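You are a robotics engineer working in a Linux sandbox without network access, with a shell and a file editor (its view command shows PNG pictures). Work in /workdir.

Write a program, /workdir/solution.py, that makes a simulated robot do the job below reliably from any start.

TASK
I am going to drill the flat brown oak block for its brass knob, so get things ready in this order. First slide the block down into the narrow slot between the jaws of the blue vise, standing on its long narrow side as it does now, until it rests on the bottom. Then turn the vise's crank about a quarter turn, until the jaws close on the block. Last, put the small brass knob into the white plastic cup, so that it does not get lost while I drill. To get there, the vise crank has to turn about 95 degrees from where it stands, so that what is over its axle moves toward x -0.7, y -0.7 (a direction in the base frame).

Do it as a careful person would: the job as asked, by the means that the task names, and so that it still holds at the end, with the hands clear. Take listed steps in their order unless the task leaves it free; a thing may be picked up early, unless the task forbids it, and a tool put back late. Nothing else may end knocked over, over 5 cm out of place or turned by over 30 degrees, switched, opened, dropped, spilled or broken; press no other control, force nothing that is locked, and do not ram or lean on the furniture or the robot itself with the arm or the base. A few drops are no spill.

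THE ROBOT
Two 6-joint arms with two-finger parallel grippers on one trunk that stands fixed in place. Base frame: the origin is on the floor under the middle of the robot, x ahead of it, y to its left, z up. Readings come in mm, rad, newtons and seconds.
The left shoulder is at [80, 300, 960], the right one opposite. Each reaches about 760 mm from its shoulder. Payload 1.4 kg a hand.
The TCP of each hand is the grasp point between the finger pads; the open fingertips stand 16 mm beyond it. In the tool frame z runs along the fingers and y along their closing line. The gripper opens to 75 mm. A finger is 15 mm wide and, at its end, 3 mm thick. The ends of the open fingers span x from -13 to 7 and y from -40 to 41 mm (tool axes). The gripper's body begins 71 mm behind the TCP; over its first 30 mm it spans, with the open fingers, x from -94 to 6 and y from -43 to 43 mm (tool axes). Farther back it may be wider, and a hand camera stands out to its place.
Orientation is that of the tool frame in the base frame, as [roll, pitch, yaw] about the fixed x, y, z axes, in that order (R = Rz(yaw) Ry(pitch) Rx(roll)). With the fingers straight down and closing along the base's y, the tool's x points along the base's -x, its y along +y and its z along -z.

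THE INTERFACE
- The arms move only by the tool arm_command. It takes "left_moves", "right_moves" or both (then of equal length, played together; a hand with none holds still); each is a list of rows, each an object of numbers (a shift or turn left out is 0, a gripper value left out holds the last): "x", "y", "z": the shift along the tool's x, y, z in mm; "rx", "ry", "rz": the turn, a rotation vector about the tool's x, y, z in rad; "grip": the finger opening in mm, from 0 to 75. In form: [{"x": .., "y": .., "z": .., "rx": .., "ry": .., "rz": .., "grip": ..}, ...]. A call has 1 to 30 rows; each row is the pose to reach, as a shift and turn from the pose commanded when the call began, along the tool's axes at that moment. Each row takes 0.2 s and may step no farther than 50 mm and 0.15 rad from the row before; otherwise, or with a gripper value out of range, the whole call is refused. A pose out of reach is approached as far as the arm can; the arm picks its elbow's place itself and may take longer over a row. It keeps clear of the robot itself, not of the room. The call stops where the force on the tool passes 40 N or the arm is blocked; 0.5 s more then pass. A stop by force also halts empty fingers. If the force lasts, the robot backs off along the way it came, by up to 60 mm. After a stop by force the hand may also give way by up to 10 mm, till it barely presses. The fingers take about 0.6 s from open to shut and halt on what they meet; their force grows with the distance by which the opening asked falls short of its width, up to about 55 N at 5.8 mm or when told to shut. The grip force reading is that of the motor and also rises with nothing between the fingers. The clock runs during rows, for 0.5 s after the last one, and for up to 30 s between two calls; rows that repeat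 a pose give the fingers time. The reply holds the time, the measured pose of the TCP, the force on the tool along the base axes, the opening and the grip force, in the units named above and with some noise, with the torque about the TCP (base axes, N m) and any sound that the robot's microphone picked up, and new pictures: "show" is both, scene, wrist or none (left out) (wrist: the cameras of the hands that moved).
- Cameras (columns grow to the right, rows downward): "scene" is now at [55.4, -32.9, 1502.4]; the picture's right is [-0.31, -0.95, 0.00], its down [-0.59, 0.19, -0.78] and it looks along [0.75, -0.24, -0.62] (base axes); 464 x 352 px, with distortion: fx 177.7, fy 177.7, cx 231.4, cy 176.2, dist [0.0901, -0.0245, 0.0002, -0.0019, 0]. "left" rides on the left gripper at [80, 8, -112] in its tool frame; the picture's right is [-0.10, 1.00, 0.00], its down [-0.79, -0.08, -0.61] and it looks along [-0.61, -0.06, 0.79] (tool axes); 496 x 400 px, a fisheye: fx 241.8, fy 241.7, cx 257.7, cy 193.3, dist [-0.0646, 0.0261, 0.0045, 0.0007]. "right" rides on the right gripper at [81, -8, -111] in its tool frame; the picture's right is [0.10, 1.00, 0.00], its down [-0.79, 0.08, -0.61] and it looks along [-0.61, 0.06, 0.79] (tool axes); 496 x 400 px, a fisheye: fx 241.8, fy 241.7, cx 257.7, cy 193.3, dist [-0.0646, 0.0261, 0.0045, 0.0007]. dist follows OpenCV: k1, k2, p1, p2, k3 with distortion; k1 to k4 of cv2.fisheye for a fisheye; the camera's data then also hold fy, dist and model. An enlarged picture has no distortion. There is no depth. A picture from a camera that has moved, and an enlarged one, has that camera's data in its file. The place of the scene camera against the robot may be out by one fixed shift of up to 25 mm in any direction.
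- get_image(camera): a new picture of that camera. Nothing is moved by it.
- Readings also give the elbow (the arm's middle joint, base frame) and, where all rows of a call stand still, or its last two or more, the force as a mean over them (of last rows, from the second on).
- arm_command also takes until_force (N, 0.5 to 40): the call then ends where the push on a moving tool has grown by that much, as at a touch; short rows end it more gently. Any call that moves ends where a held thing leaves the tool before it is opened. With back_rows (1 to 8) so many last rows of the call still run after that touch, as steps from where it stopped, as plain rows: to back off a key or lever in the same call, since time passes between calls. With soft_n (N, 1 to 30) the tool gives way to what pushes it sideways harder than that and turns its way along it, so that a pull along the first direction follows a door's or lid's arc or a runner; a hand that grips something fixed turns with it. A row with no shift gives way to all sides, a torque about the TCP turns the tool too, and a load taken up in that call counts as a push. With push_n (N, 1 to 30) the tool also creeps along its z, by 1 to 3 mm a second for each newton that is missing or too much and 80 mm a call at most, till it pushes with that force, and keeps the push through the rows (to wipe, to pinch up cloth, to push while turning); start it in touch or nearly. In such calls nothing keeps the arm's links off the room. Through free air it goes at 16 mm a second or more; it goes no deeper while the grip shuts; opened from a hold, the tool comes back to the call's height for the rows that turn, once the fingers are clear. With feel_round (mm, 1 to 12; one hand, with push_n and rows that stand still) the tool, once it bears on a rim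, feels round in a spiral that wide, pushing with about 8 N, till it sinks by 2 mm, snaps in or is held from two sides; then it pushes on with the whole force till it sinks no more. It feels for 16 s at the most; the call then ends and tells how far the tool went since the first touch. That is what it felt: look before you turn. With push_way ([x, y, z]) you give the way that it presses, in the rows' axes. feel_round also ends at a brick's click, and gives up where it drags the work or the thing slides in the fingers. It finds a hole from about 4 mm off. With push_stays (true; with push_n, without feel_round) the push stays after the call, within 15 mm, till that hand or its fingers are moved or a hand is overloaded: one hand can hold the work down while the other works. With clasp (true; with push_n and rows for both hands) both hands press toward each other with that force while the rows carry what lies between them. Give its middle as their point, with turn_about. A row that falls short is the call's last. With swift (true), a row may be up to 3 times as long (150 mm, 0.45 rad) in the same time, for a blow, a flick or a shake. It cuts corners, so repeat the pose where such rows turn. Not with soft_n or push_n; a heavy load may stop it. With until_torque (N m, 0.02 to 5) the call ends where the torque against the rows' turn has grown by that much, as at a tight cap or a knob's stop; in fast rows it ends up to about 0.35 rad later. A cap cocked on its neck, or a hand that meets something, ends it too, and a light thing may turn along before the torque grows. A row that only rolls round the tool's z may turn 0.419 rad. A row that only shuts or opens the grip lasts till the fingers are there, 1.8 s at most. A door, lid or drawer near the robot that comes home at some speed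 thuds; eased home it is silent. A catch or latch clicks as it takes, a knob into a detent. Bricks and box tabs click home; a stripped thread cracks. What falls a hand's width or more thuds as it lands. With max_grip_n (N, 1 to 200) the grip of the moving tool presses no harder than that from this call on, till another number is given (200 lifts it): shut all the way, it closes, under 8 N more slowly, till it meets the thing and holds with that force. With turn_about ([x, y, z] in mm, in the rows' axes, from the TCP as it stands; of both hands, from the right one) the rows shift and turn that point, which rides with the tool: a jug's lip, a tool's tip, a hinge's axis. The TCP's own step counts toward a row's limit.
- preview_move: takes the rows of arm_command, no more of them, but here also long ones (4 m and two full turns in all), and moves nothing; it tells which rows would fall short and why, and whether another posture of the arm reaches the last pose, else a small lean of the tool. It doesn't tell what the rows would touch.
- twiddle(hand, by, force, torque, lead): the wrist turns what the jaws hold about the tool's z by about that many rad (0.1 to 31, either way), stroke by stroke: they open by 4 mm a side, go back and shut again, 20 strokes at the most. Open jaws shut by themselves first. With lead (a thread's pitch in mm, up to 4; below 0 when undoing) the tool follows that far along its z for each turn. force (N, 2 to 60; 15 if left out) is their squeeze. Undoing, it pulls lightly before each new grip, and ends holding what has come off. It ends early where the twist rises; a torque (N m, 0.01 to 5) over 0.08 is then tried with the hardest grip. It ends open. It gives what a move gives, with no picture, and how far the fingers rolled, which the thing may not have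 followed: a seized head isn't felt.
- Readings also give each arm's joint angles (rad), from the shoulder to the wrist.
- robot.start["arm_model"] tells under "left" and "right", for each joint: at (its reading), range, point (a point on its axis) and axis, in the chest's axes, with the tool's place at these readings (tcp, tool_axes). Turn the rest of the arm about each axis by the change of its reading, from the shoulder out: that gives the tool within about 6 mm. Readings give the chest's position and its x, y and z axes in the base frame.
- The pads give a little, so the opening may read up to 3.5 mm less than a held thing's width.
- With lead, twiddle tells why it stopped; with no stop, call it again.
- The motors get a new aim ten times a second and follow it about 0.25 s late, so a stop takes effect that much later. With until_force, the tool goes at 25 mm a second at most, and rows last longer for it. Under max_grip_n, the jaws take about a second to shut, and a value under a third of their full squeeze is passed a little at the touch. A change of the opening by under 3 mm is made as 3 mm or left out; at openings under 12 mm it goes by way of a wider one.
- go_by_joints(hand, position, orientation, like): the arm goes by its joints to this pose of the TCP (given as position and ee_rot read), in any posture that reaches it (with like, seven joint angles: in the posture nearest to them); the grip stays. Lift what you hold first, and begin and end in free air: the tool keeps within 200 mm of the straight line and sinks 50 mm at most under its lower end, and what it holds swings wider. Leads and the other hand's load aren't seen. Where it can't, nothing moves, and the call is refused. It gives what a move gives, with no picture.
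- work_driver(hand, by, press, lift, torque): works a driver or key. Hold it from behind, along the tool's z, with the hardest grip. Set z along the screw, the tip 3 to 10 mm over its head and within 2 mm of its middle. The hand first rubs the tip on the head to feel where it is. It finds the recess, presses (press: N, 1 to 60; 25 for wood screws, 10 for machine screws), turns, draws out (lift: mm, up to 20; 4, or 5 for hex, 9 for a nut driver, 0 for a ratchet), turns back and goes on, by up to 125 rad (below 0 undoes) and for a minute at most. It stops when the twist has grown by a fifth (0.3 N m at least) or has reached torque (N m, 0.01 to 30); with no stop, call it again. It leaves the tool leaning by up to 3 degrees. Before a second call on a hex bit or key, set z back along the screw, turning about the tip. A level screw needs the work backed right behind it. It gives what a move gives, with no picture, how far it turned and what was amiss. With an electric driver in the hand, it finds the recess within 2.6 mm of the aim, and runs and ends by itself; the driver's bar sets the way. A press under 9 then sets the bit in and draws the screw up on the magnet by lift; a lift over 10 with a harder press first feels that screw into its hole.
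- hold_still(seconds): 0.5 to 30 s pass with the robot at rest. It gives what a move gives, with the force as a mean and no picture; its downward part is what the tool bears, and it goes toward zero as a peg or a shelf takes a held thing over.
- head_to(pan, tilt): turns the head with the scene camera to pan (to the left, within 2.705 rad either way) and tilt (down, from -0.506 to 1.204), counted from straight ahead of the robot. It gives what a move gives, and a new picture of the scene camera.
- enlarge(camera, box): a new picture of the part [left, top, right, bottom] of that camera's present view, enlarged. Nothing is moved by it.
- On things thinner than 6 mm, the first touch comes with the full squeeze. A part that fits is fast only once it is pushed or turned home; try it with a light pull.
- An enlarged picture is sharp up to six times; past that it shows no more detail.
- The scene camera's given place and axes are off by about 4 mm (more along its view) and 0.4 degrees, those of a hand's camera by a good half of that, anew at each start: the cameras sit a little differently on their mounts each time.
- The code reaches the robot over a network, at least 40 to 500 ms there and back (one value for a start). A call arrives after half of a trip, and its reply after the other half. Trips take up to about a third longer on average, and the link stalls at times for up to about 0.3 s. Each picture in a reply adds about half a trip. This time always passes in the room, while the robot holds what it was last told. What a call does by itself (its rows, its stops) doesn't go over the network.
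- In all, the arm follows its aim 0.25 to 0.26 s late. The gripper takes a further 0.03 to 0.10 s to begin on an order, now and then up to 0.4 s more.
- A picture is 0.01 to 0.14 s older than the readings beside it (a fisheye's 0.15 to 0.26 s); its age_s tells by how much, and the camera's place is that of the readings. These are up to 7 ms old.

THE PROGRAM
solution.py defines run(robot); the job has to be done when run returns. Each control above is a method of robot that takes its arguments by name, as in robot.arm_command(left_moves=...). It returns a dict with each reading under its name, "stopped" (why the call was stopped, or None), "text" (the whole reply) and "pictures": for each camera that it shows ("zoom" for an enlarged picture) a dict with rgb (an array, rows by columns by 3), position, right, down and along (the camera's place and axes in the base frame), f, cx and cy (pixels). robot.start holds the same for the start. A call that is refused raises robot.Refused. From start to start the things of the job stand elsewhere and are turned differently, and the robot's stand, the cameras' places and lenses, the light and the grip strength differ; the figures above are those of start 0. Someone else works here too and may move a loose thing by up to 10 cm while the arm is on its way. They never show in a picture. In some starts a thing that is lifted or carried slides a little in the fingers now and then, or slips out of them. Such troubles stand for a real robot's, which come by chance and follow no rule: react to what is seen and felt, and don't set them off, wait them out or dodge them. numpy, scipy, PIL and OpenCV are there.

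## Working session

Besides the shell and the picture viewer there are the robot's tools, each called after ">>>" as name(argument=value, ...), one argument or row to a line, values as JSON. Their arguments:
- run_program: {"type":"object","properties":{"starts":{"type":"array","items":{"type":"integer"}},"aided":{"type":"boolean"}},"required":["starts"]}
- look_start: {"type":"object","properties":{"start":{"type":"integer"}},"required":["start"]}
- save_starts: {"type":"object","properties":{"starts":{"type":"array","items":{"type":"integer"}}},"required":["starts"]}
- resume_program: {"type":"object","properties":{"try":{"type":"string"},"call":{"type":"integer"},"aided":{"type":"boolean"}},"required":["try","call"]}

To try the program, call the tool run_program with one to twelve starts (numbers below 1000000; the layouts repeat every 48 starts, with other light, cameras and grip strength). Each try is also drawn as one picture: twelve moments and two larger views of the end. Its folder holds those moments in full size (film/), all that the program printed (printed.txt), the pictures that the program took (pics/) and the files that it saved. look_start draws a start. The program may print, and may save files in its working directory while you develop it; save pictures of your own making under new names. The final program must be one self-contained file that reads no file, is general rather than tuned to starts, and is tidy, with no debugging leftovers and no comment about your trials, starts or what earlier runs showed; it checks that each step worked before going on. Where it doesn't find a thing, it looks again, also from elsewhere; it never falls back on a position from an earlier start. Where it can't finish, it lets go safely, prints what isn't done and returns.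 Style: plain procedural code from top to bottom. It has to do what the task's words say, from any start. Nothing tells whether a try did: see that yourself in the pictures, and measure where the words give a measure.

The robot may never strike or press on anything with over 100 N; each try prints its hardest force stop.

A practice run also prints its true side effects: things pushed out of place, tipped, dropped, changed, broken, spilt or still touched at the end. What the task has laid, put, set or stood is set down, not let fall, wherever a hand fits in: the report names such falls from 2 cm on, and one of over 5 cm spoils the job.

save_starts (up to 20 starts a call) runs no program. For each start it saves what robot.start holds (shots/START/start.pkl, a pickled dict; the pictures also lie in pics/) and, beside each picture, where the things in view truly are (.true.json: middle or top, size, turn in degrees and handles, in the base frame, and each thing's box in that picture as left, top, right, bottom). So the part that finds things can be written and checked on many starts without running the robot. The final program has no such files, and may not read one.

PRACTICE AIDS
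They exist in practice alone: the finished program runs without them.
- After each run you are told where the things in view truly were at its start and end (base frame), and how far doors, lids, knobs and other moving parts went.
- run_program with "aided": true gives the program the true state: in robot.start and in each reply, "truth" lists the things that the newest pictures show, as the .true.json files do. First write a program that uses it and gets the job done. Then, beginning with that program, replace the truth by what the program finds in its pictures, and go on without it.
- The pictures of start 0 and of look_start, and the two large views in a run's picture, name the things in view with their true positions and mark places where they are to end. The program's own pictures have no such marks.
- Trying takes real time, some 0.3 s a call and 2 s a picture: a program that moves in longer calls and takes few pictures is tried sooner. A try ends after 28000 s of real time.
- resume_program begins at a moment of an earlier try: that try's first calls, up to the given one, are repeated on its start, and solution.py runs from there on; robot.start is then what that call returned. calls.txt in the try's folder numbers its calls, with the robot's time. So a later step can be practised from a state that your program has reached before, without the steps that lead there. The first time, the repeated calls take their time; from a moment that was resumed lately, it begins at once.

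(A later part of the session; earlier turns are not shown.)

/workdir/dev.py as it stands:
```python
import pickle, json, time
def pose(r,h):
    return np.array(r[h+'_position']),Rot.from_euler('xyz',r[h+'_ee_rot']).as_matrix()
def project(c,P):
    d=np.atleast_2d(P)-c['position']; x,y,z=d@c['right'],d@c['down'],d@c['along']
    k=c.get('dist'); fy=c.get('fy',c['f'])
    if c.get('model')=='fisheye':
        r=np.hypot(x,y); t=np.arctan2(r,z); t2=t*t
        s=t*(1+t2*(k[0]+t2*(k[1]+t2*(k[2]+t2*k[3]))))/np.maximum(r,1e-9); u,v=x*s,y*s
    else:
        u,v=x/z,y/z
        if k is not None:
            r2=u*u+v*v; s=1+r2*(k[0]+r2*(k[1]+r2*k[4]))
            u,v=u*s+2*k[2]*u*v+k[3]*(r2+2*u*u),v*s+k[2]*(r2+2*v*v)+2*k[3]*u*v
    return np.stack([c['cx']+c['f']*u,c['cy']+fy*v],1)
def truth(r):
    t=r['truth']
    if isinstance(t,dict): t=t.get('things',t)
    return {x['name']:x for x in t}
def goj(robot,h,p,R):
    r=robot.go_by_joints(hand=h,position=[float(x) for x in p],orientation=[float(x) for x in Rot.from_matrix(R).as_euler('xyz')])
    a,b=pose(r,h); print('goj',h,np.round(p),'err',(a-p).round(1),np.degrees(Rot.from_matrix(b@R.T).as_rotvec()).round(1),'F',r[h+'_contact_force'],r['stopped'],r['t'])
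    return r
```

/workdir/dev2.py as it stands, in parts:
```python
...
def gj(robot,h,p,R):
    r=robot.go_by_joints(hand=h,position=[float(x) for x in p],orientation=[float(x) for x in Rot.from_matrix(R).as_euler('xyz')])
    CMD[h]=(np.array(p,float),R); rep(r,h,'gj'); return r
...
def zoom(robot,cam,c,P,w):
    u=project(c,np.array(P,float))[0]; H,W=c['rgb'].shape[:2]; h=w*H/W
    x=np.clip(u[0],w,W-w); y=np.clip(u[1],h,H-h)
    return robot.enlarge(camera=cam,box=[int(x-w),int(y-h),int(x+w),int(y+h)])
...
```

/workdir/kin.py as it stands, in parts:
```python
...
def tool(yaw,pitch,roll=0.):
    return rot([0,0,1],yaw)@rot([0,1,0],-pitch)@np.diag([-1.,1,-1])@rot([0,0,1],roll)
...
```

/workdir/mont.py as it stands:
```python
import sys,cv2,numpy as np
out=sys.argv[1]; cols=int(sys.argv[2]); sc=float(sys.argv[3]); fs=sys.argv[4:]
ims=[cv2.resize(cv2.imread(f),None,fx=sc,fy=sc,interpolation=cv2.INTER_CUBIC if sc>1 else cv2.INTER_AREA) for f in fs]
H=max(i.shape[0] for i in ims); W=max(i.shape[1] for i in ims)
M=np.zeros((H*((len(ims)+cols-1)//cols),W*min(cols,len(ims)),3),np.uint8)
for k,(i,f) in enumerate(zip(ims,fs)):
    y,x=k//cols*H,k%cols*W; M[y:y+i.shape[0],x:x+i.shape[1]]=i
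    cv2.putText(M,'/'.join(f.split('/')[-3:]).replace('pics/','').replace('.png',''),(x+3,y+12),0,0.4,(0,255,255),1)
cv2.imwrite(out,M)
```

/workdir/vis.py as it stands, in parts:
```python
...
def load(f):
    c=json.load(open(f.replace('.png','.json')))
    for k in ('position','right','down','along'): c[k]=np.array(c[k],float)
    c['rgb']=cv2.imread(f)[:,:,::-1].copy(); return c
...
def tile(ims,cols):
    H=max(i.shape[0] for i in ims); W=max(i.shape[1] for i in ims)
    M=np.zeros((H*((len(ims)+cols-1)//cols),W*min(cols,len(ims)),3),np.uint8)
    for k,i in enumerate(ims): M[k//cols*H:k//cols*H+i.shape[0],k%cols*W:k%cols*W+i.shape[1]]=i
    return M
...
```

View /workdir/pics/m.png

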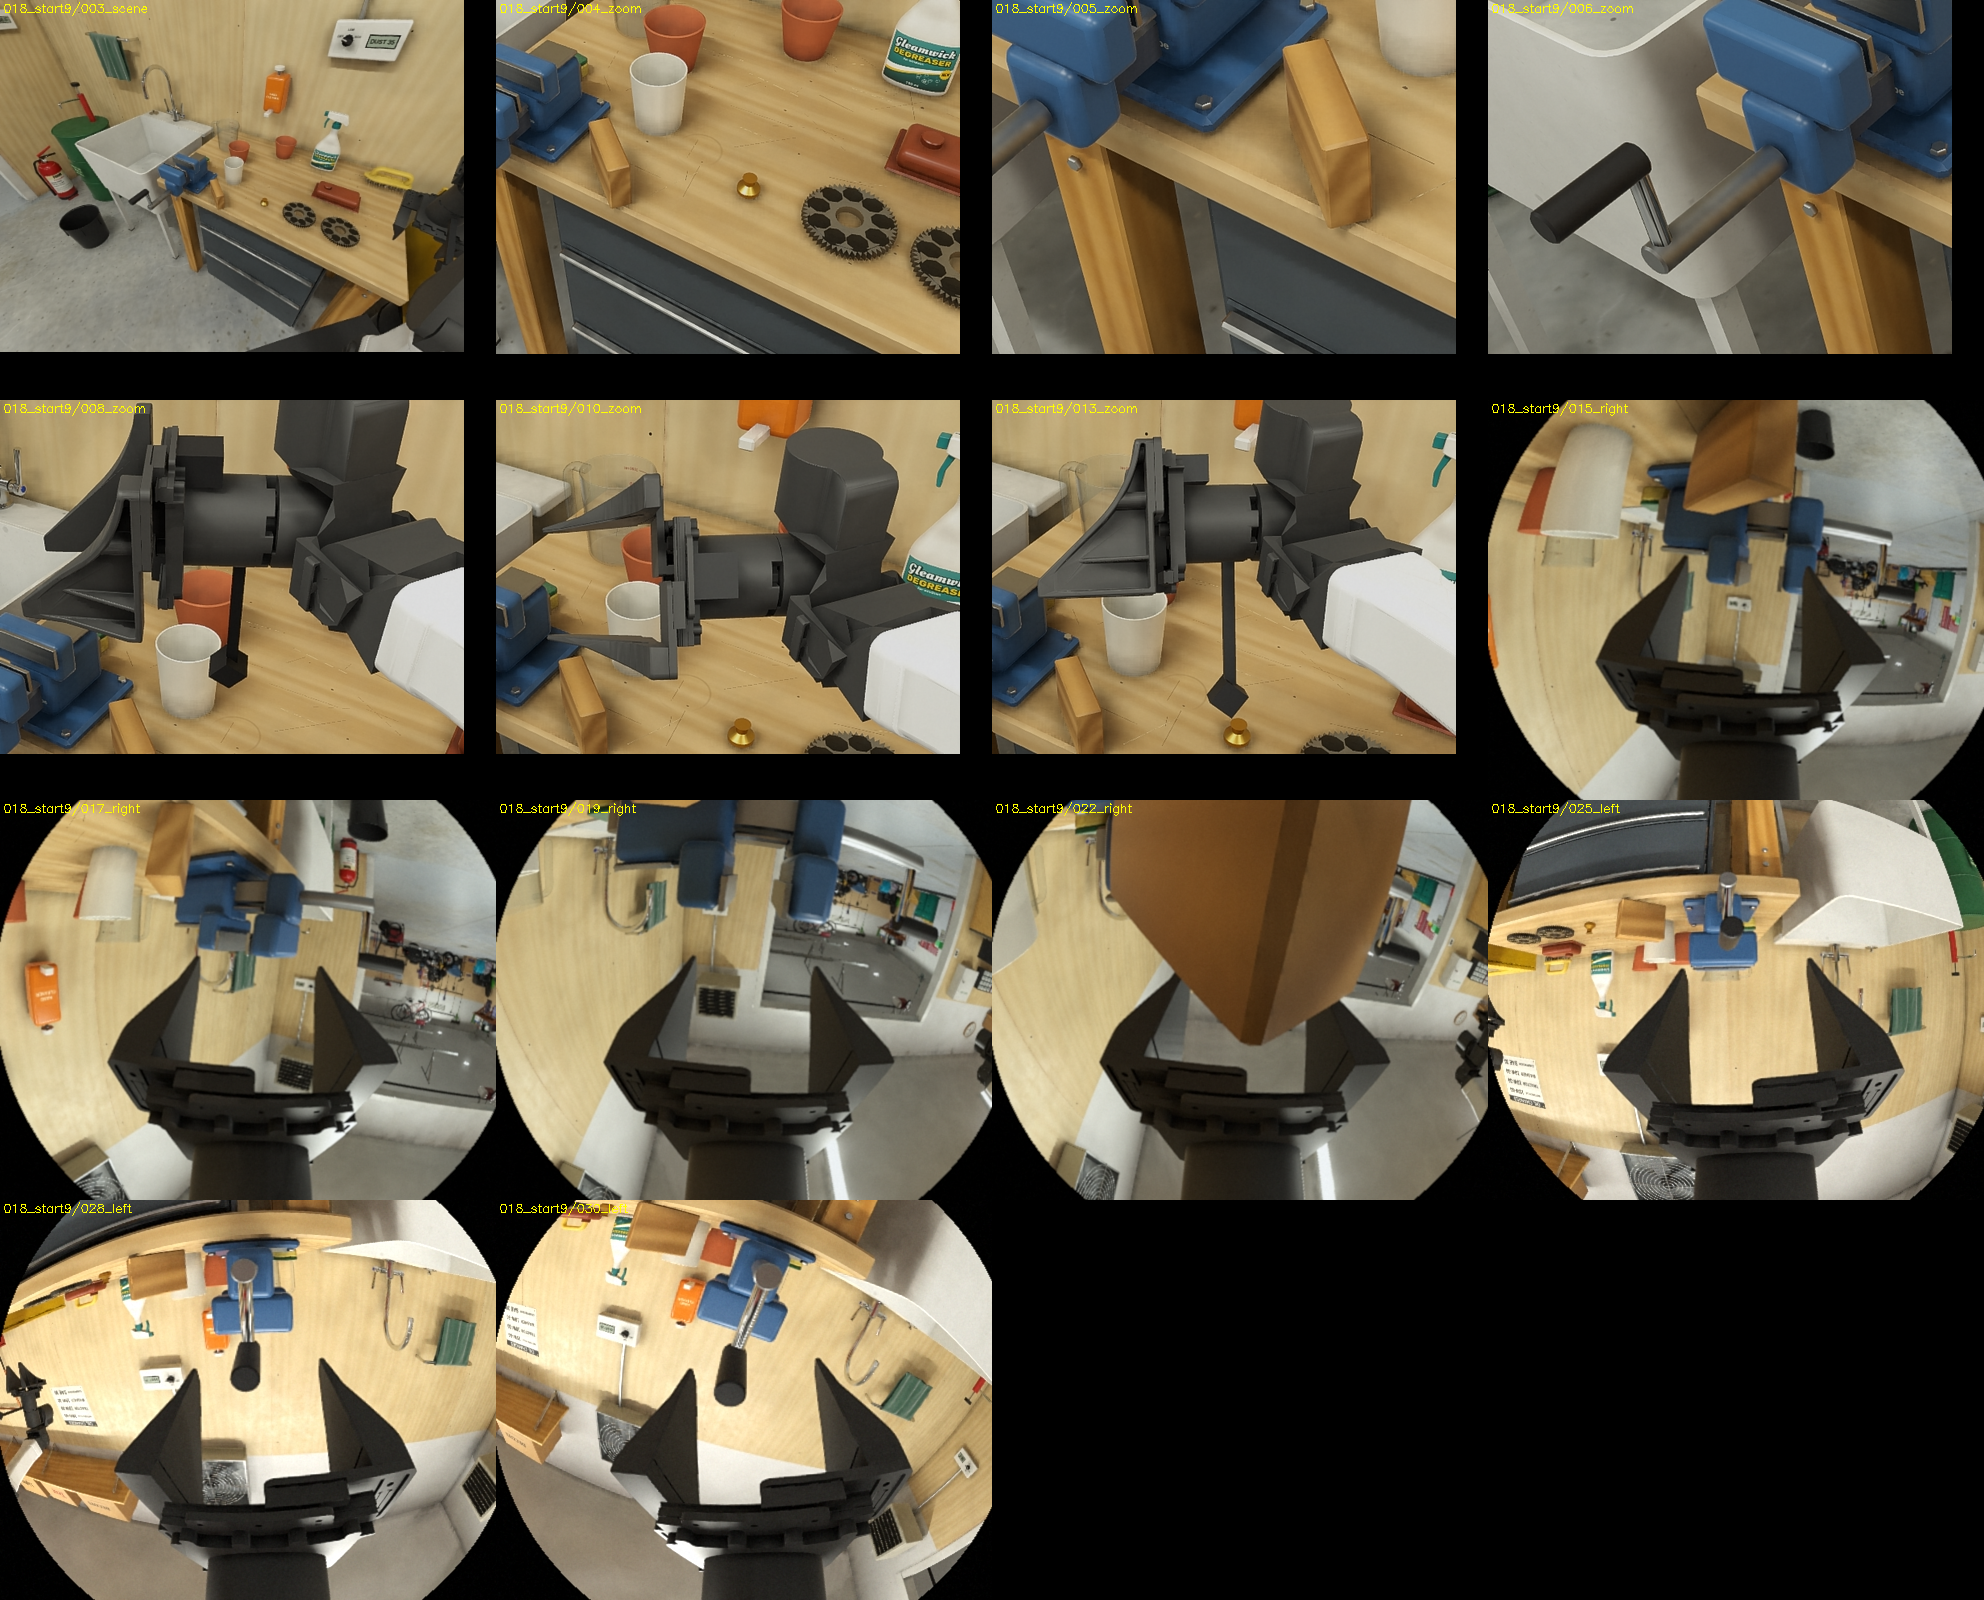

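```bash
cd /workdir; cat > e14.py <<'E'
def rep(*a): pass
def zoomf(robot,c,P,f):
    return zoom(robot,'scene',c,P,max(39,232*c['f']/f))
def run(robot):
    gj(robot,'left',[230,520,1050.],tool(0.9,0.3))
    gj(robot,'right',[230,-520,1050.],tool(-0.9,0.3))
    T=truth(robot.start); v=np.array(T['vise jaws']['top']); y=np.radians(T['vise jaws']['yaw']+180); a=np.array([np.cos(y),np.sin(y),0]); n=np.cross(a,Z)
    m=v-150*a
    r=robot.head_to(pan=float(np.arctan2(m[1],m[0]-50)),tilt=0.7); c=r['pictures']['scene']; T.update(truth(r))
    zoomf(robot,c,v-40*n,800)
    zoomf(robot,c,v-320*a+120*n-60*Z,520)
    for k in ('oak block','cabinet knob','oil measuring cup'): zoomf(robot,c,T[k]['centre'],1200)
    json.dump(T,open('truth.json','w'))
E
(sed '/^if __name__/,$d' kin.py; cat dev.py dev2.py e14.py) > solution.py
```

```text
(no output)
```

>>> run_program(
  starts=[48,49,50,51,52,53,54,55,56,58,59,72],
  aided=true,
)

```text
start 48: the program ran to its end; ended at 8 s after 8 calls; force stops 0; side effects: none; picture: runs/019_start48/film.png
truly, at the start (base frame, mm): oak block middle [625.0, -195.0, 917.0], turned -123.0 degrees; vise jaws top [731.0, -66.0, 958.0], turned -135.0 degrees; vise crank middle [625.0, 40.0, 960.0], turned to 0.0 degrees (shut 0.0, open 360.0); cabinet knob middle [595.0, -343.0, 893.0], turned 73.0 degrees; oil measuring cup middle [728.0, -378.0, 930.0], turned 27.0 degrees; drive sprocket middle [508.0, -454.0, 886.0], turned 45.0 degrees; drive sprocket middle [409.0, -553.0, 886.0], turned 45.0 degrees; rag cabinet top drawer middle [631.0, -419.0, 713.0], slid to -0.0 (shut 0.0, open 392.0); valve cover middle [557.0, -645.0, 902.0], turned 45.0 degrees; vise jaw middle [700.0, -35.0, 968.0], slid to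 0.0 (shut 0.0, open 42.0)
truly, at the end (base frame, mm): oak block middle [625.0, -195.0, 917.0], turned -123.0 degrees; vise jaws top [731.0, -66.0, 958.0], turned -135.0 degrees; vise crank middle [625.0, 40.0, 960.0], turned to 0.0 degrees (shut 0.0, open 360.0); cabinet knob middle [595.0, -343.0, 893.0], turned 73.0 degrees; oil measuring cup middle [728.0, -378.0, 930.0], turned 27.0 degrees; drive sprocket middle [409.0, -553.0, 886.0], turned 45.0 degrees; drive sprocket middle [508.0, -454.0, 886.0], turned 45.0 degrees; valve cover middle [557.0, -645.0, 902.0], turned 45.0 degrees; washer heat dial middle [-1.0, -819.0, 800.0], turned to -0.0 degrees (shut 0.0, open 80.0)
truly, parts that move: vise crank turns from 0 (shut) to 360 (open) degrees: 0 at the start, 0 to 0 on the way, 0 at the end; rag cabinet top drawer slides from 0 (shut) to 392 (open) mm: -0 at the start, -0 to -0 on the way, -0 at the end; vise jaw slides from 0 (shut) to 42 (open) mm: 0 at the start, 0 to 0 on the way, 0 at the end; washer heat dial turns from 0 (shut) to 80 (open) degrees: -0 at the start, -0 to -0 on the way, -0 at the end

start 49: the program ran to its end; ended at 6 s after 8 calls; force stops 0; side effects: none; picture: runs/019_start49/film.png
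truly, at the start (base frame, mm): oak block middle [638.0, -119.0, 917.0], turned -111.0 degrees; vise jaws top [731.0, 4.0, 958.0], turned -135.0 degrees; vise crank middle [625.0, 111.0, 960.0], turned to 0.0 degrees (shut 0.0, open 360.0); cabinet knob middle [552.0, -279.0, 893.0], turned -167.0 degrees; oil measuring cup middle [699.0, -315.0, 930.0], turned -113.0 degrees; drive sprocket middle [490.0, -401.0, 886.0], turned 45.0 degrees; drive sprocket middle [391.0, -500.0, 886.0], turned 45.0 degrees; rag cabinet top drawer middle [631.0, -349.0, 713.0], slid to -0.0 (shut 0.0, open 392.0); valve cover middle [540.0, -592.0, 902.0], turned 45.0 degrees; vise jaw middle [700.0, 36.0, 968.0], slid to 0.0 (shut 0.0, open 42.0)
truly, at the end (base frame, mm): oak block middle [638.0, -119.0, 917.0], turned -111.0 degrees; vise jaws top [731.0, 4.0, 958.0], turned -135.0 degrees; vise crank middle [625.0, 111.0, 960.0], turned to 0.0 degrees (shut 0.0, open 360.0); cabinet knob middle [552.0, -279.0, 893.0], turned -167.0 degrees; oil measuring cup middle [699.0, -315.0, 930.0], turned -113.0 degrees; drive sprocket middle [391.0, -500.0, 886.0], turned 45.0 degrees; drive sprocket middle [490.0, -401.0, 886.0], turned 45.0 degrees; valve cover middle [540.0, -592.0, 902.0], turned 45.0 degrees; washer heat dial middle [-1.0, -748.0, 800.0], turned to -0.0 degrees (shut 0.0, open 80.0)
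truly, parts that move: vise crank turns from 0 (shut) to 360 (open) degrees: 0 at the start, 0 to 0 on the way, 0 at the end; rag cabinet top drawer slides from 0 (shut) to 392 (open) mm: -0 at the start, -0 to -0 on the way, -0 at the end; vise jaw slides from 0 (shut) to 42 (open) mm: 0 at the start, 0 to 0 on the way, 0 at the end; washer heat dial turns from 0 (shut) to 80 (open) degrees: -0 at the start, -0 to -0 on the way, -0 at the end

start 50: the program ran to its end; ended at 5 s after 8 calls; force stops 0; side effects: none; picture: runs/019_start50/film.png
truly, at the start (base frame, mm): oak block middle [562.0, -251.0, 917.0], turned 38.0 degrees; vise jaws top [731.0, -66.0, 958.0], turned -135.0 degrees; vise crank middle [625.0, 40.0, 960.0], turned to 0.0 degrees (shut 0.0, open 360.0); cabinet knob middle [477.0, -343.0, 893.0], turned -15.0 degrees; oil measuring cup middle [716.0, -291.0, 930.0], turned -177.0 degrees; drive sprocket middle [457.0, -504.0, 886.0], turned 45.0 degrees; drive sprocket middle [359.0, -603.0, 886.0], turned 45.0 degrees; rag cabinet top drawer middle [631.0, -419.0, 713.0], slid to -0.0 (shut 0.0, open 392.0); valve cover middle [507.0, -695.0, 902.0], turned 45.0 degrees; vise jaw middle [700.0, -35.0, 968.0], slid to 0.0 (shut 0.0, open 42.0)
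truly, at the end (base frame, mm): oak block middle [562.0, -251.0, 917.0], turned 38.0 degrees; vise jaws top [731.0, -66.0, 958.0], turned -135.0 degrees; vise crank middle [625.0, 40.0, 960.0], turned to 0.0 degrees (shut 0.0, open 360.0); cabinet knob middle [477.0, -343.0, 893.0], turned -15.0 degrees; oil measuring cup middle [716.0, -291.0, 930.0], turned -177.0 degrees; drive sprocket middle [359.0, -603.0, 886.0], turned 45.0 degrees; drive sprocket middle [457.0, -504.0, 886.0], turned 45.0 degrees; valve cover middle [507.0, -695.0, 902.0], turned 45.0 degrees
truly, parts that move: vise crank turns from 0 (shut) to 360 (open) degrees: 0 at the start, 0 to 0 on the way, 0 at the end; rag cabinet top drawer slides from 0 (shut) to 392 (open) mm: -0 at the start, -0 to -0 on the way, -0 at the end; vise jaw slides from 0 (shut) to 42 (open) mm: 0 at the start, 0 to 0 on the way, 0 at the end

start 51: the program ran to its end; ended at 4 s after 8 calls; force stops 0; side effects: none; picture: runs/019_start51/film.png
truly, at the start (base frame, mm): oak block middle [623.0, -139.0, 917.0], turned 31.0 degrees; vise jaws top [696.0, -31.0, 958.0], turned -135.0 degrees; vise crank middle [589.0, 75.0, 960.0], turned to 0.0 degrees (shut 0.0, open 360.0); cabinet knob middle [487.0, -276.0, 893.0], turned -164.0 degrees; oil measuring cup middle [570.0, -327.0, 930.0], turned -152.0 degrees; drive sprocket middle [450.0, -441.0, 886.0], turned 45.0 degrees; drive sprocket middle [351.0, -540.0, 886.0], turned 45.0 degrees; rag cabinet top drawer middle [596.0, -384.0, 713.0], slid to -0.0 (shut 0.0, open 392.0); valve cover middle [500.0, -631.0, 902.0], turned 45.0 degrees; vise jaw middle [664.0, 0.0, 968.0], slid to 0.0 (shut 0.0, open 42.0)
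truly, at the end (base frame, mm): oak block middle [623.0, -139.0, 917.0], turned 31.0 degrees; vise jaws top [696.0, -31.0, 958.0], turned -135.0 degrees; vise crank middle [589.0, 75.0, 960.0], turned to 0.0 degrees (shut 0.0, open 360.0); cabinet knob middle [487.0, -276.0, 893.0], turned -164.0 degrees; oil measuring cup middle [570.0, -327.0, 930.0], turned -152.0 degrees; drive sprocket middle [351.0, -540.0, 886.0], turned 45.0 degrees; drive sprocket middle [450.0, -441.0, 886.0], turned 45.0 degrees; valve cover middle [500.0, -631.0, 902.0], turned 45.0 degrees; washer heat dial middle [-37.0, -784.0, 800.0], turned to -0.0 degrees (shut 0.0, open 80.0)
truly, parts that move: vise crank turns from 0 (shut) to 360 (open) degrees: 0 at the start, 0 to 0 on the way, 0 at the end; rag cabinet top drawer slides from 0 (shut) to 392 (open) mm: -0 at the start, -0 to -0 on the way, -0 at the end; vise jaw slides from 0 (shut) to 42 (open) mm: 0 at the start, 0 to 0 on the way, 0 at the end; washer heat dial turns from 0 (shut) to 80 (open) degrees: -0 at the start, -0 to -0 on the way, -0 at the end

start 52: the program ran to its end; ended at 5 s after 8 calls; force stops 0; side effects: none; picture: runs/019_start52/film.png
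truly, at the start (base frame, mm): oak block middle [590.0, 99.0, 917.0], turned 167.0 degrees; vise jaws top [564.0, 270.0, 958.0], turned -90.0 degrees; vise crank middle [413.0, 270.0, 960.0], turned to 0.0 degrees (shut 0.0, open 360.0); cabinet knob middle [678.0, -190.0, 893.0], turned -132.0 degrees; oil measuring cup middle [662.0, -76.0, 930.0], turned -163.0 degrees; vise jaw middle [519.0, 270.0, 968.0], slid to 0.0 (shut 0.0, open 42.0); drive sprocket middle [680.0, -326.0, 886.0], turned 90.0 degrees; drive sprocket middle [680.0, -466.0, 886.0], turned 90.0 degrees
truly, at the end (base frame, mm): oak block middle [590.0, 99.0, 917.0], turned 167.0 degrees; vise jaws top [564.0, 270.0, 958.0], turned -90.0 degrees; vise crank middle [413.0, 270.0, 960.0], turned to 0.0 degrees (shut 0.0, open 360.0); cabinet knob middle [678.0, -190.0, 893.0], turned -132.0 degrees; oil measuring cup middle [662.0, -76.0, 930.0], turned -163.0 degrees; vise jaw middle [519.0, 270.0, 968.0], slid to 0.0 (shut 0.0, open 42.0)
truly, parts that move: vise crank turns from 0 (shut) to 360 (open) degrees: 0 at the start, 0 to 0 on the way, 0 at the end; vise jaw slides from 0 (shut) to 42 (open) mm: 0 at the start, 0 to 0 on the way, 0 at the end

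start 53: the program ran to its end; ended at 5 s after 8 calls; force stops 0; side effects: none; picture: runs/019_start53/film.png
truly, at the start (base frame, mm): oak block middle [580.0, -168.0, 917.0], turned 46.0 degrees; vise jaws top [696.0, -31.0, 958.0], turned -135.0 degrees; vise crank middle [589.0, 75.0, 960.0], turned to 0.0 degrees (shut 0.0, open 360.0); cabinet knob middle [549.0, -362.0, 893.0], turned 45.0 degrees; oil measuring cup middle [703.0, -273.0, 930.0], turned 90.0 degrees; drive sprocket middle [461.0, -430.0, 886.0], turned 45.0 degrees; drive sprocket middle [362.0, -529.0, 886.0], turned 45.0 degrees; rag cabinet top drawer middle [596.0, -384.0, 713.0], slid to -0.0 (shut 0.0, open 392.0); valve cover middle [511.0, -621.0, 902.0], turned 45.0 degrees; vise jaw middle [664.0, 0.0, 968.0], slid to 0.0 (shut 0.0, open 42.0)
truly, at the end (base frame, mm): oak block middle [580.0, -168.0, 917.0], turned 46.0 degrees; vise jaws top [696.0, -31.0, 958.0], turned -135.0 degrees; vise crank middle [589.0, 75.0, 960.0], turned to 0.0 degrees (shut 0.0, open 360.0); cabinet knob middle [549.0, -362.0, 893.0], turned 45.0 degrees; oil measuring cup middle [703.0, -273.0, 930.0], turned 90.0 degrees; drive sprocket middle [362.0, -529.0, 886.0], turned 45.0 degrees; drive sprocket middle [461.0, -430.0, 886.0], turned 45.0 degrees; valve cover middle [511.0, -621.0, 902.0], turned 45.0 degrees; washer heat dial middle [-37.0, -784.0, 800.0], turned to -0.0 degrees (shut 0.0, open 80.0)
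truly, parts that move: vise crank turns from 0 (shut) to 360 (open) degrees: 0 at the start, 0 to 0 on the way, 0 at the end; rag cabinet top drawer slides from 0 (shut) to 392 (open) mm: -0 at the start, -0 to -0 on the way, -0 at the end; vise jaw slides from 0 (shut) to 42 (open) mm: 0 at the start, 0 to 0 on the way, 0 at the end; washer heat dial turns from 0 (shut) to 80 (open) degrees: -0 at the start, -0 to -0 on the way, -0 at the end

start 54: the program ran to its end; ended at 6 s after 8 calls; force stops 0; side effects: none; picture: runs/019_start54/film.png
truly, at the start (base frame, mm): oak block middle [554.0, -197.0, 917.0], turned 72.0 degrees; vise jaws top [731.0, 4.0, 958.0], turned -135.0 degrees; vise crank middle [625.0, 111.0, 960.0], turned to 0.0 degrees (shut 0.0, open 360.0); cabinet knob middle [448.0, -291.0, 893.0], turned 135.0 degrees; oil measuring cup middle [629.0, -366.0, 930.0], turned -134.0 degrees; drive sprocket middle [386.0, -505.0, 886.0], turned 45.0 degrees; drive sprocket middle [287.0, -604.0, 886.0], turned 45.0 degrees; rag cabinet top drawer middle [631.0, -349.0, 713.0], slid to -0.0 (shut 0.0, open 392.0); vise jaw middle [700.0, 36.0, 968.0], slid to 0.0 (shut 0.0, open 42.0); valve cover middle [436.0, -696.0, 902.0], turned 45.0 degrees
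truly, at the end (base frame, mm): oak block middle [554.0, -197.0, 917.0], turned 72.0 degrees; vise jaws top [731.0, 4.0, 958.0], turned -135.0 degrees; vise crank middle [625.0, 111.0, 960.0], turned to 0.0 degrees (shut 0.0, open 360.0); cabinet knob middle [448.0, -291.0, 893.0], turned 135.0 degrees; oil measuring cup middle [629.0, -366.0, 930.0], turned -134.0 degrees; drive sprocket middle [287.0, -604.0, 886.0], turned 45.0 degrees; drive sprocket middle [386.0, -505.0, 886.0], turned 45.0 degrees; valve cover middle [436.0, -696.0, 902.0], turned 45.0 degrees; washer heat dial middle [-1.0, -748.0, 800.0], turned to -0.0 degrees (shut 0.0, open 80.0)
truly, parts that move: vise crank turns from 0 (shut) to 360 (open) degrees: 0 at the start, 0 to 0 on the way, 0 at the end; rag cabinet top drawer slides from 0 (shut) to 392 (open) mm: -0 at the start, -0 to -0 on the way, -0 at the end; vise jaw slides from 0 (shut) to 42 (open) mm: 0 at the start, 0 to 0 on the way, 0 at the end; washer heat dial turns from 0 (shut) to 80 (open) degrees: -0 at the start, -0 to -0 on the way, -0 at the end

start 55: the program ran to its end; ended at 4 s after 8 calls; force stops 0; side effects: none; picture: runs/019_start55/film.png
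truly, at the start (base frame, mm): oak block middle [634.0, -129.0, 917.0], turned -34.0 degrees; vise jaws top [731.0, 4.0, 958.0], turned -135.0 degrees; vise crank middle [625.0, 111.0, 960.0], turned to 0.0 degrees (shut 0.0, open 360.0); cabinet knob middle [542.0, -206.0, 893.0], turned -27.0 degrees; oil measuring cup middle [618.0, -311.0, 930.0], turned 95.0 degrees; drive sprocket middle [402.0, -489.0, 886.0], turned 45.0 degrees; drive sprocket middle [501.0, -390.0, 886.0], turned 45.0 degrees; rag cabinet top drawer middle [631.0, -349.0, 713.0], slid to -0.0 (shut 0.0, open 392.0); valve cover middle [550.0, -581.0, 902.0], turned 45.0 degrees; vise jaw middle [700.0, 36.0, 968.0], slid to 0.0 (shut 0.0, open 42.0)
truly, at the end (base frame, mm): oak block middle [634.0, -129.0, 917.0], turned -34.0 degrees; vise jaws top [731.0, 4.0, 958.0], turned -135.0 degrees; vise crank middle [625.0, 111.0, 960.0], turned to 0.0 degrees (shut 0.0, open 360.0); cabinet knob middle [542.0, -206.0, 893.0], turned -27.0 degrees; oil measuring cup middle [618.0, -311.0, 930.0], turned 95.0 degrees; drive sprocket middle [402.0, -489.0, 886.0], turned 45.0 degrees; drive sprocket middle [501.0, -390.0, 886.0], turned 45.0 degrees; valve cover middle [550.0, -581.0, 902.0], turned 45.0 degrees; washer heat dial middle [-1.0, -748.0, 800.0], turned to -0.0 degrees (shut 0.0, open 80.0)
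truly, parts that move: vise crank turns from 0 (shut) to 360 (open) degrees: 0 at the start, 0 to 0 on the way, 0 at the end; rag cabinet top drawer slides from 0 (shut) to 392 (open) mm: -0 at the start, -0 to -0 on the way, -0 at the end; vise jaw slides from 0 (shut) to 42 (open) mm: 0 at the start, 0 to 0 on the way, 0 at the end; washer heat dial turns from 0 (shut) to 80 (open) degrees: -0 at the start, -0 to -0 on the way, -0 at the end

start 56: the program ran to its end; ended at 6 s after 8 calls; force stops 0; side effects: none; picture: runs/019_start56/film.png
truly, at the start (base frame, mm): oak block middle [642.0, -95.0, 917.0], turned -138.0 degrees; vise jaws top [731.0, 4.0, 958.0], turned -135.0 degrees; vise crank middle [625.0, 111.0, 960.0], turned to 0.0 degrees (shut 0.0, open 360.0); cabinet knob middle [590.0, -204.0, 893.0], turned 46.0 degrees; oil measuring cup middle [609.0, -313.0, 930.0], turned 8.0 degrees; drive sprocket middle [483.0, -408.0, 886.0], turned 45.0 degrees; drive sprocket middle [384.0, -507.0, 886.0], turned 45.0 degrees; rag cabinet top drawer middle [631.0, -349.0, 713.0], slid to -0.0 (shut 0.0, open 392.0); valve cover middle [532.0, -599.0, 902.0], turned 45.0 degrees; vise jaw middle [700.0, 36.0, 968.0], slid to 0.0 (shut 0.0, open 42.0)
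truly, at the end (base frame, mm): oak block middle [642.0, -95.0, 917.0], turned -138.0 degrees; vise jaws top [731.0, 4.0, 958.0], turned -135.0 degrees; vise crank middle [625.0, 111.0, 960.0], turned to 0.0 degrees (shut 0.0, open 360.0); cabinet knob middle [590.0, -204.0, 893.0], turned 46.0 degrees; oil measuring cup middle [609.0, -313.0, 930.0], turned 8.0 degrees; drive sprocket middle [384.0, -507.0, 886.0], turned 45.0 degrees; drive sprocket middle [483.0, -408.0, 886.0], turned 45.0 degrees; valve cover middle [532.0, -599.0, 902.0], turned 45.0 degrees; washer heat dial middle [-1.0, -748.0, 800.0], turned to -0.0 degrees (shut 0.0, open 80.0)
truly, parts that move: vise crank turns from 0 (shut) to 360 (open) degrees: 0 at the start, 0 to 0 on the way, 0 at the end; rag cabinet top drawer slides from 0 (shut) to 392 (open) mm: -0 at the start, -0 to -0 on the way, -0 at the end; vise jaw slides from 0 (shut) to 42 (open) mm: 0 at the start, 0 to 0 on the way, 0 at the end; washer heat dial turns from 0 (shut) to 80 (open) degrees: -0 at the start, -0 to -0 on the way, -0 at the end

start 58: the program ran to its end; ended at 6 s after 8 calls; force stops 0; side effects: none; picture: runs/019_start58/film.png
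truly, at the start (base frame, mm): oak block middle [604.0, -157.0, 917.0], turned -156.0 degrees; vise jaws top [767.0, 40.0, 958.0], turned -135.0 degrees; vise crank middle [660.0, 146.0, 960.0], turned to 0.0 degrees (shut 0.0, open 360.0); cabinet knob middle [508.0, -267.0, 893.0], turned -23.0 degrees; oil measuring cup middle [663.0, -372.0, 930.0], turned -85.0 degrees; drive sprocket middle [436.0, -455.0, 886.0], turned 45.0 degrees; drive sprocket middle [337.0, -554.0, 886.0], turned 45.0 degrees; valve cover middle [486.0, -646.0, 902.0], turned 45.0 degrees; rag cabinet top drawer middle [667.0, -313.0, 713.0], slid to -0.0 (shut 0.0, open 392.0); vise jaw middle [735.0, 71.0, 968.0], slid to 0.0 (shut 0.0, open 42.0)
truly, at the end (base frame, mm): oak block middle [604.0, -157.0, 917.0], turned -156.0 degrees; vise jaws top [767.0, 40.0, 958.0], turned -135.0 degrees; vise crank middle [660.0, 146.0, 960.0], turned to 0.0 degrees (shut 0.0, open 360.0); cabinet knob middle [508.0, -267.0, 893.0], turned -23.0 degrees; oil measuring cup middle [663.0, -372.0, 930.0], turned -85.0 degrees; drive sprocket middle [337.0, -554.0, 886.0], turned 45.0 degrees; drive sprocket middle [436.0, -455.0, 886.0], turned 45.0 degrees; valve cover middle [486.0, -646.0, 902.0], turned 45.0 degrees; washer heat dial middle [34.0, -713.0, 800.0], turned to -0.0 degrees (shut 0.0, open 80.0)
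truly, parts that move: vise crank turns from 0 (shut) to 360 (open) degrees: 0 at the start, 0 to 0 on the way, 0 at the end; rag cabinet top drawer slides from 0 (shut) to 392 (open) mm: -0 at the start, -0 to -0 on the way, -0 at the end; vise jaw slides from 0 (shut) to 42 (open) mm: 0 at the start, 0 to 0 on the way, 0 at the end; washer heat dial turns from 0 (shut) to 80 (open) degrees: -0 at the start, -0 to -0 on the way, -0 at the end

start 59: the program ran to its end; ended at 8 s after 8 calls; force stops 0; side effects: none; picture: runs/019_start59/film.png
truly, at the start (base frame, mm): oak block middle [645.0, -181.0, 917.0], turned -91.0 degrees; vise jaws top [731.0, -66.0, 958.0], turned -135.0 degrees; vise crank middle [625.0, 40.0, 960.0], turned to 0.0 degrees (shut 0.0, open 360.0); cabinet knob middle [432.0, -385.0, 893.0], turned 35.0 degrees; oil measuring cup middle [560.0, -372.0, 930.0], turned -31.0 degrees; drive sprocket middle [472.0, -489.0, 886.0], turned 45.0 degrees; drive sprocket middle [373.0, -588.0, 886.0], turned 45.0 degrees; rag cabinet top drawer middle [631.0, -419.0, 713.0], slid to -0.0 (shut 0.0, open 392.0); valve cover middle [522.0, -680.0, 902.0], turned 45.0 degrees; vise jaw middle [700.0, -35.0, 968.0], slid to 0.0 (shut 0.0, open 42.0)
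truly, at the end (base frame, mm): oak block middle [645.0, -181.0, 917.0], turned -91.0 degrees; vise jaws top [731.0, -66.0, 958.0], turned -135.0 degrees; vise crank middle [625.0, 40.0, 960.0], turned to 0.0 degrees (shut 0.0, open 360.0); cabinet knob middle [432.0, -385.0, 893.0], turned 35.0 degrees; oil measuring cup middle [560.0, -372.0, 930.0], turned -31.0 degrees; drive sprocket middle [373.0, -588.0, 886.0], turned 45.0 degrees; drive sprocket middle [472.0, -489.0, 886.0], turned 45.0 degrees; valve cover middle [522.0, -680.0, 902.0], turned 45.0 degrees
truly, parts that move: vise crank turns from 0 (shut) to 360 (open) degrees: 0 at the start, 0 to 0 on the way, 0 at the end; rag cabinet top drawer slides from 0 (shut) to 392 (open) mm: -0 at the start, -0 to -0 on the way, -0 at the end; vise jaw slides from 0 (shut) to 42 (open) mm: 0 at the start, 0 to 0 on the way, 0 at the end

start 72: the program ran to its end; ended at 8 s after 8 calls; force stops 0; side effects: none; picture: runs/019_start72/film.png
truly, at the start (base frame, mm): oak block middle [570.0, -21.0, 917.0], turned 90.0 degrees; vise jaws top [564.0, 270.0, 958.0], turned -90.0 degrees; vise crank middle [413.0, 270.0, 960.0], turned to 0.0 degrees (shut 0.0, open 360.0); cabinet knob middle [583.0, -131.0, 893.0], turned -176.0 degrees; oil measuring cup middle [751.0, -198.0, 930.0], turned -95.0 degrees; vise jaw middle [519.0, 270.0, 968.0], slid to 0.0 (shut 0.0, open 42.0); drive sprocket middle [680.0, -321.0, 886.0], turned 90.0 degrees; drive sprocket middle [680.0, -461.0, 886.0], turned 90.0 degrees; sponge middle [734.0, 321.0, 896.0]
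truly, at the end (base frame, mm): oak block middle [570.0, -21.0, 917.0], turned 90.0 degrees; vise jaws top [564.0, 270.0, 958.0], turned -90.0 degrees; vise crank middle [413.0, 270.0, 960.0], turned to 0.0 degrees (shut 0.0, open 360.0); cabinet knob middle [583.0, -131.0, 893.0], turned -176.0 degrees; oil measuring cup middle [751.0, -198.0, 930.0], turned -95.0 degrees; vise jaw middle [519.0, 270.0, 968.0], slid to 0.0 (shut 0.0, open 42.0)
truly, parts that move: vise crank turns from 0 (shut) to 360 (open) degrees: 0 at the start, 0 to 0 on the way, 0 at the end; vise jaw slides from 0 (shut) to 42 (open) mm: 0 at the start, 0 to 0 on the way, 0 at the end
```

```bash
cd /workdir; ls runs/019_start48/pics | grep png; python3 mont.py pics/m.png 4 1 runs/019_*/pics/005_zoom.png
```

```text
000_left.png
000_right.png
000_scene.png
003_scene.png
004_zoom.png
005_zoom.png
006_zoom.png
007_zoom.png
008_zoom.png
```

View /workdir/pics/m.png

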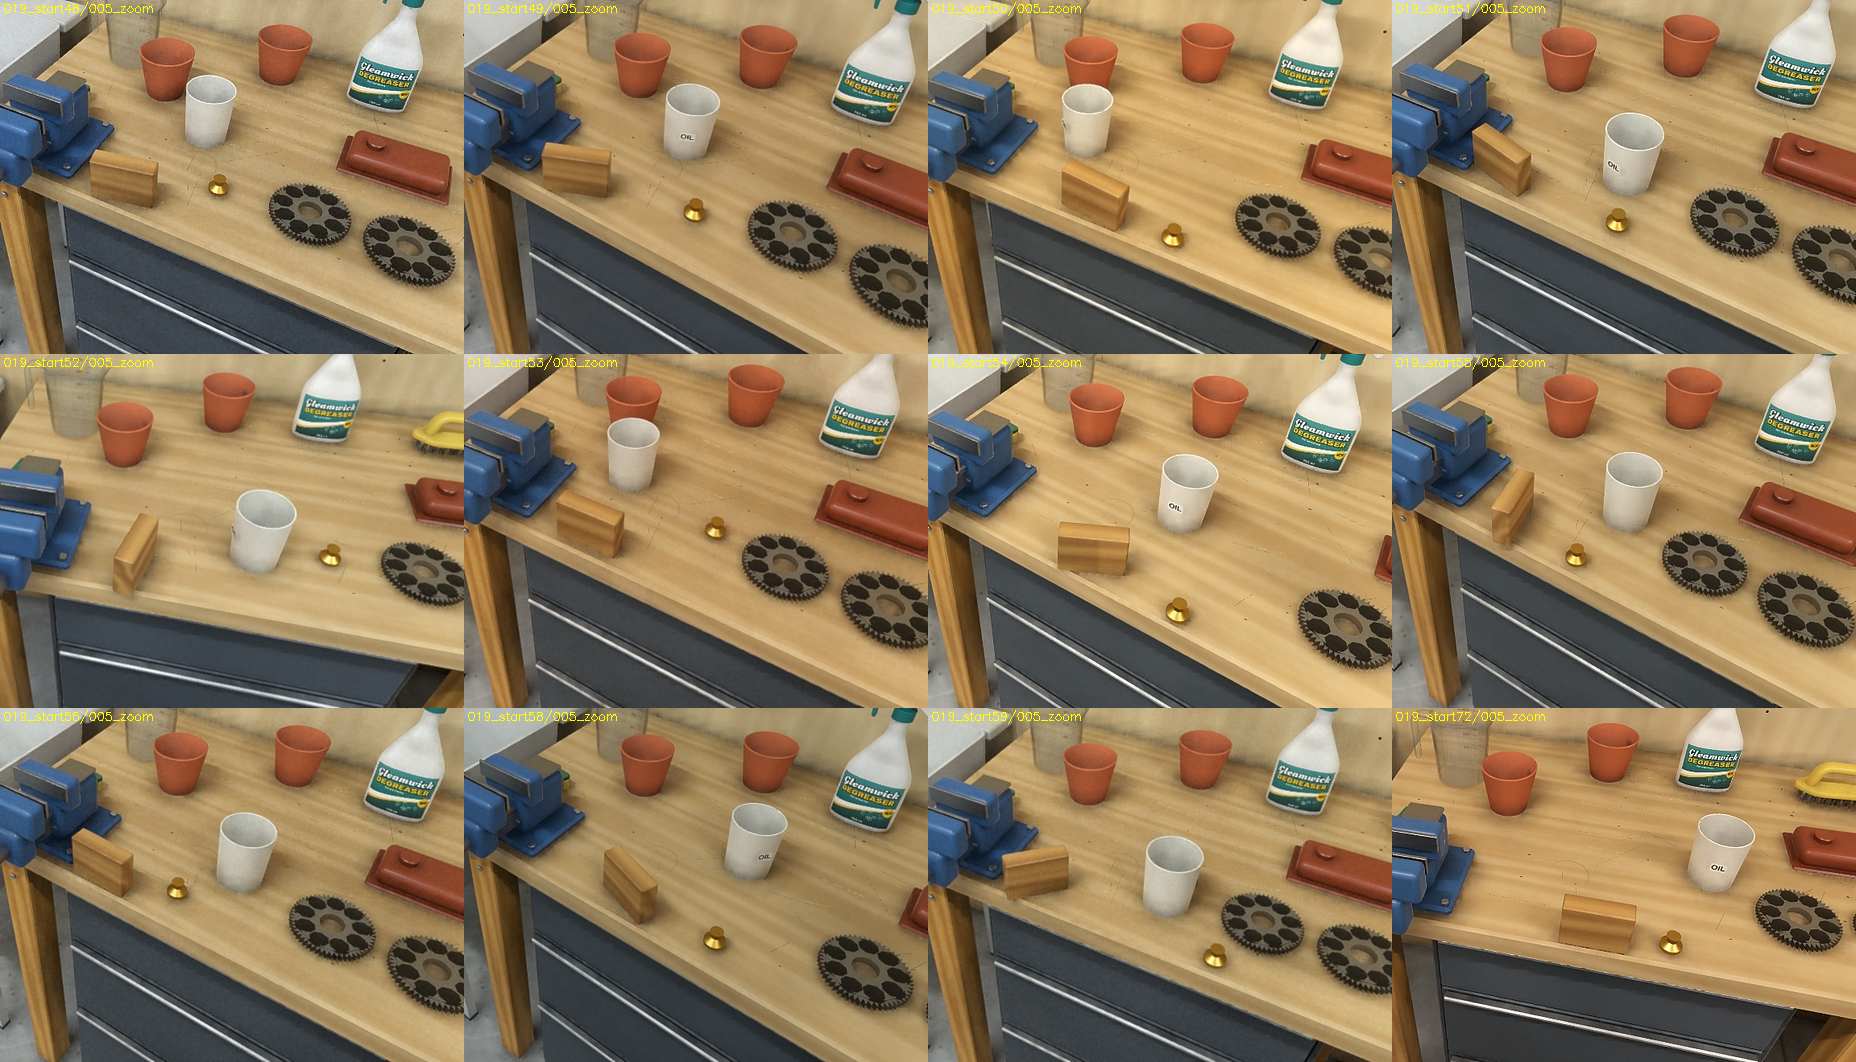

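```bash
cd /workdir; cat > t1.py <<'E'
from vis import *
import glob
ims=[]
for f in ['runs/019_start52/pics/005_zoom.png','runs/019_start72/pics/005_zoom.png','runs/019_start58/pics/006_zoom.png','runs/018_start9/pics/017_right.png','runs/018_start9/pics/025_left.png']:
    c=load(f); x=cv2.GaussianBlur(c['rgb'].astype(np.float32),(0,0),0.8)+4; L=np.log(x)
    w=L[...,0]-L[...,2]; rg=L[...,0]-L[...,1]; 
    m=(w>0.25)&(rg<0.5*w)&(x[...,0]>70); print(f,np.median(w[m]),np.median(rg[m]))
    cm=lambda v,a,b:cv2.applyColorMap(np.clip((v-a)/(b-a)*255,0,255).astype(np.uint8),cv2.COLORMAP_TURBO)
    ims+=[c['rgb'][:354,:464,::-1],cm(w,-0.5,1.5)[:354,:464],cm(rg,-0.1,0.6)[:354,:464],cm(rg-0.33*w,-0.2,0.2)[:354,:464]]
cv2.imwrite('pics/m.png',cv2.resize(tile(ims,4),None,fx=.8,fy=.8,interpolation=cv2.INTER_AREA))
E
python3 t1.py
```

```text
runs/019_start52/pics/005_zoom.png 0.4946289 0.15152693
runs/019_start72/pics/005_zoom.png 0.6441541 0.22271919
runs/019_start58/pics/006_zoom.png 0.55260944 0.16481924
runs/018_start9/pics/017_right.png 0.44531918 0.113857985
runs/018_start9/pics/025_left.png 0.4579997 0.13162804
```

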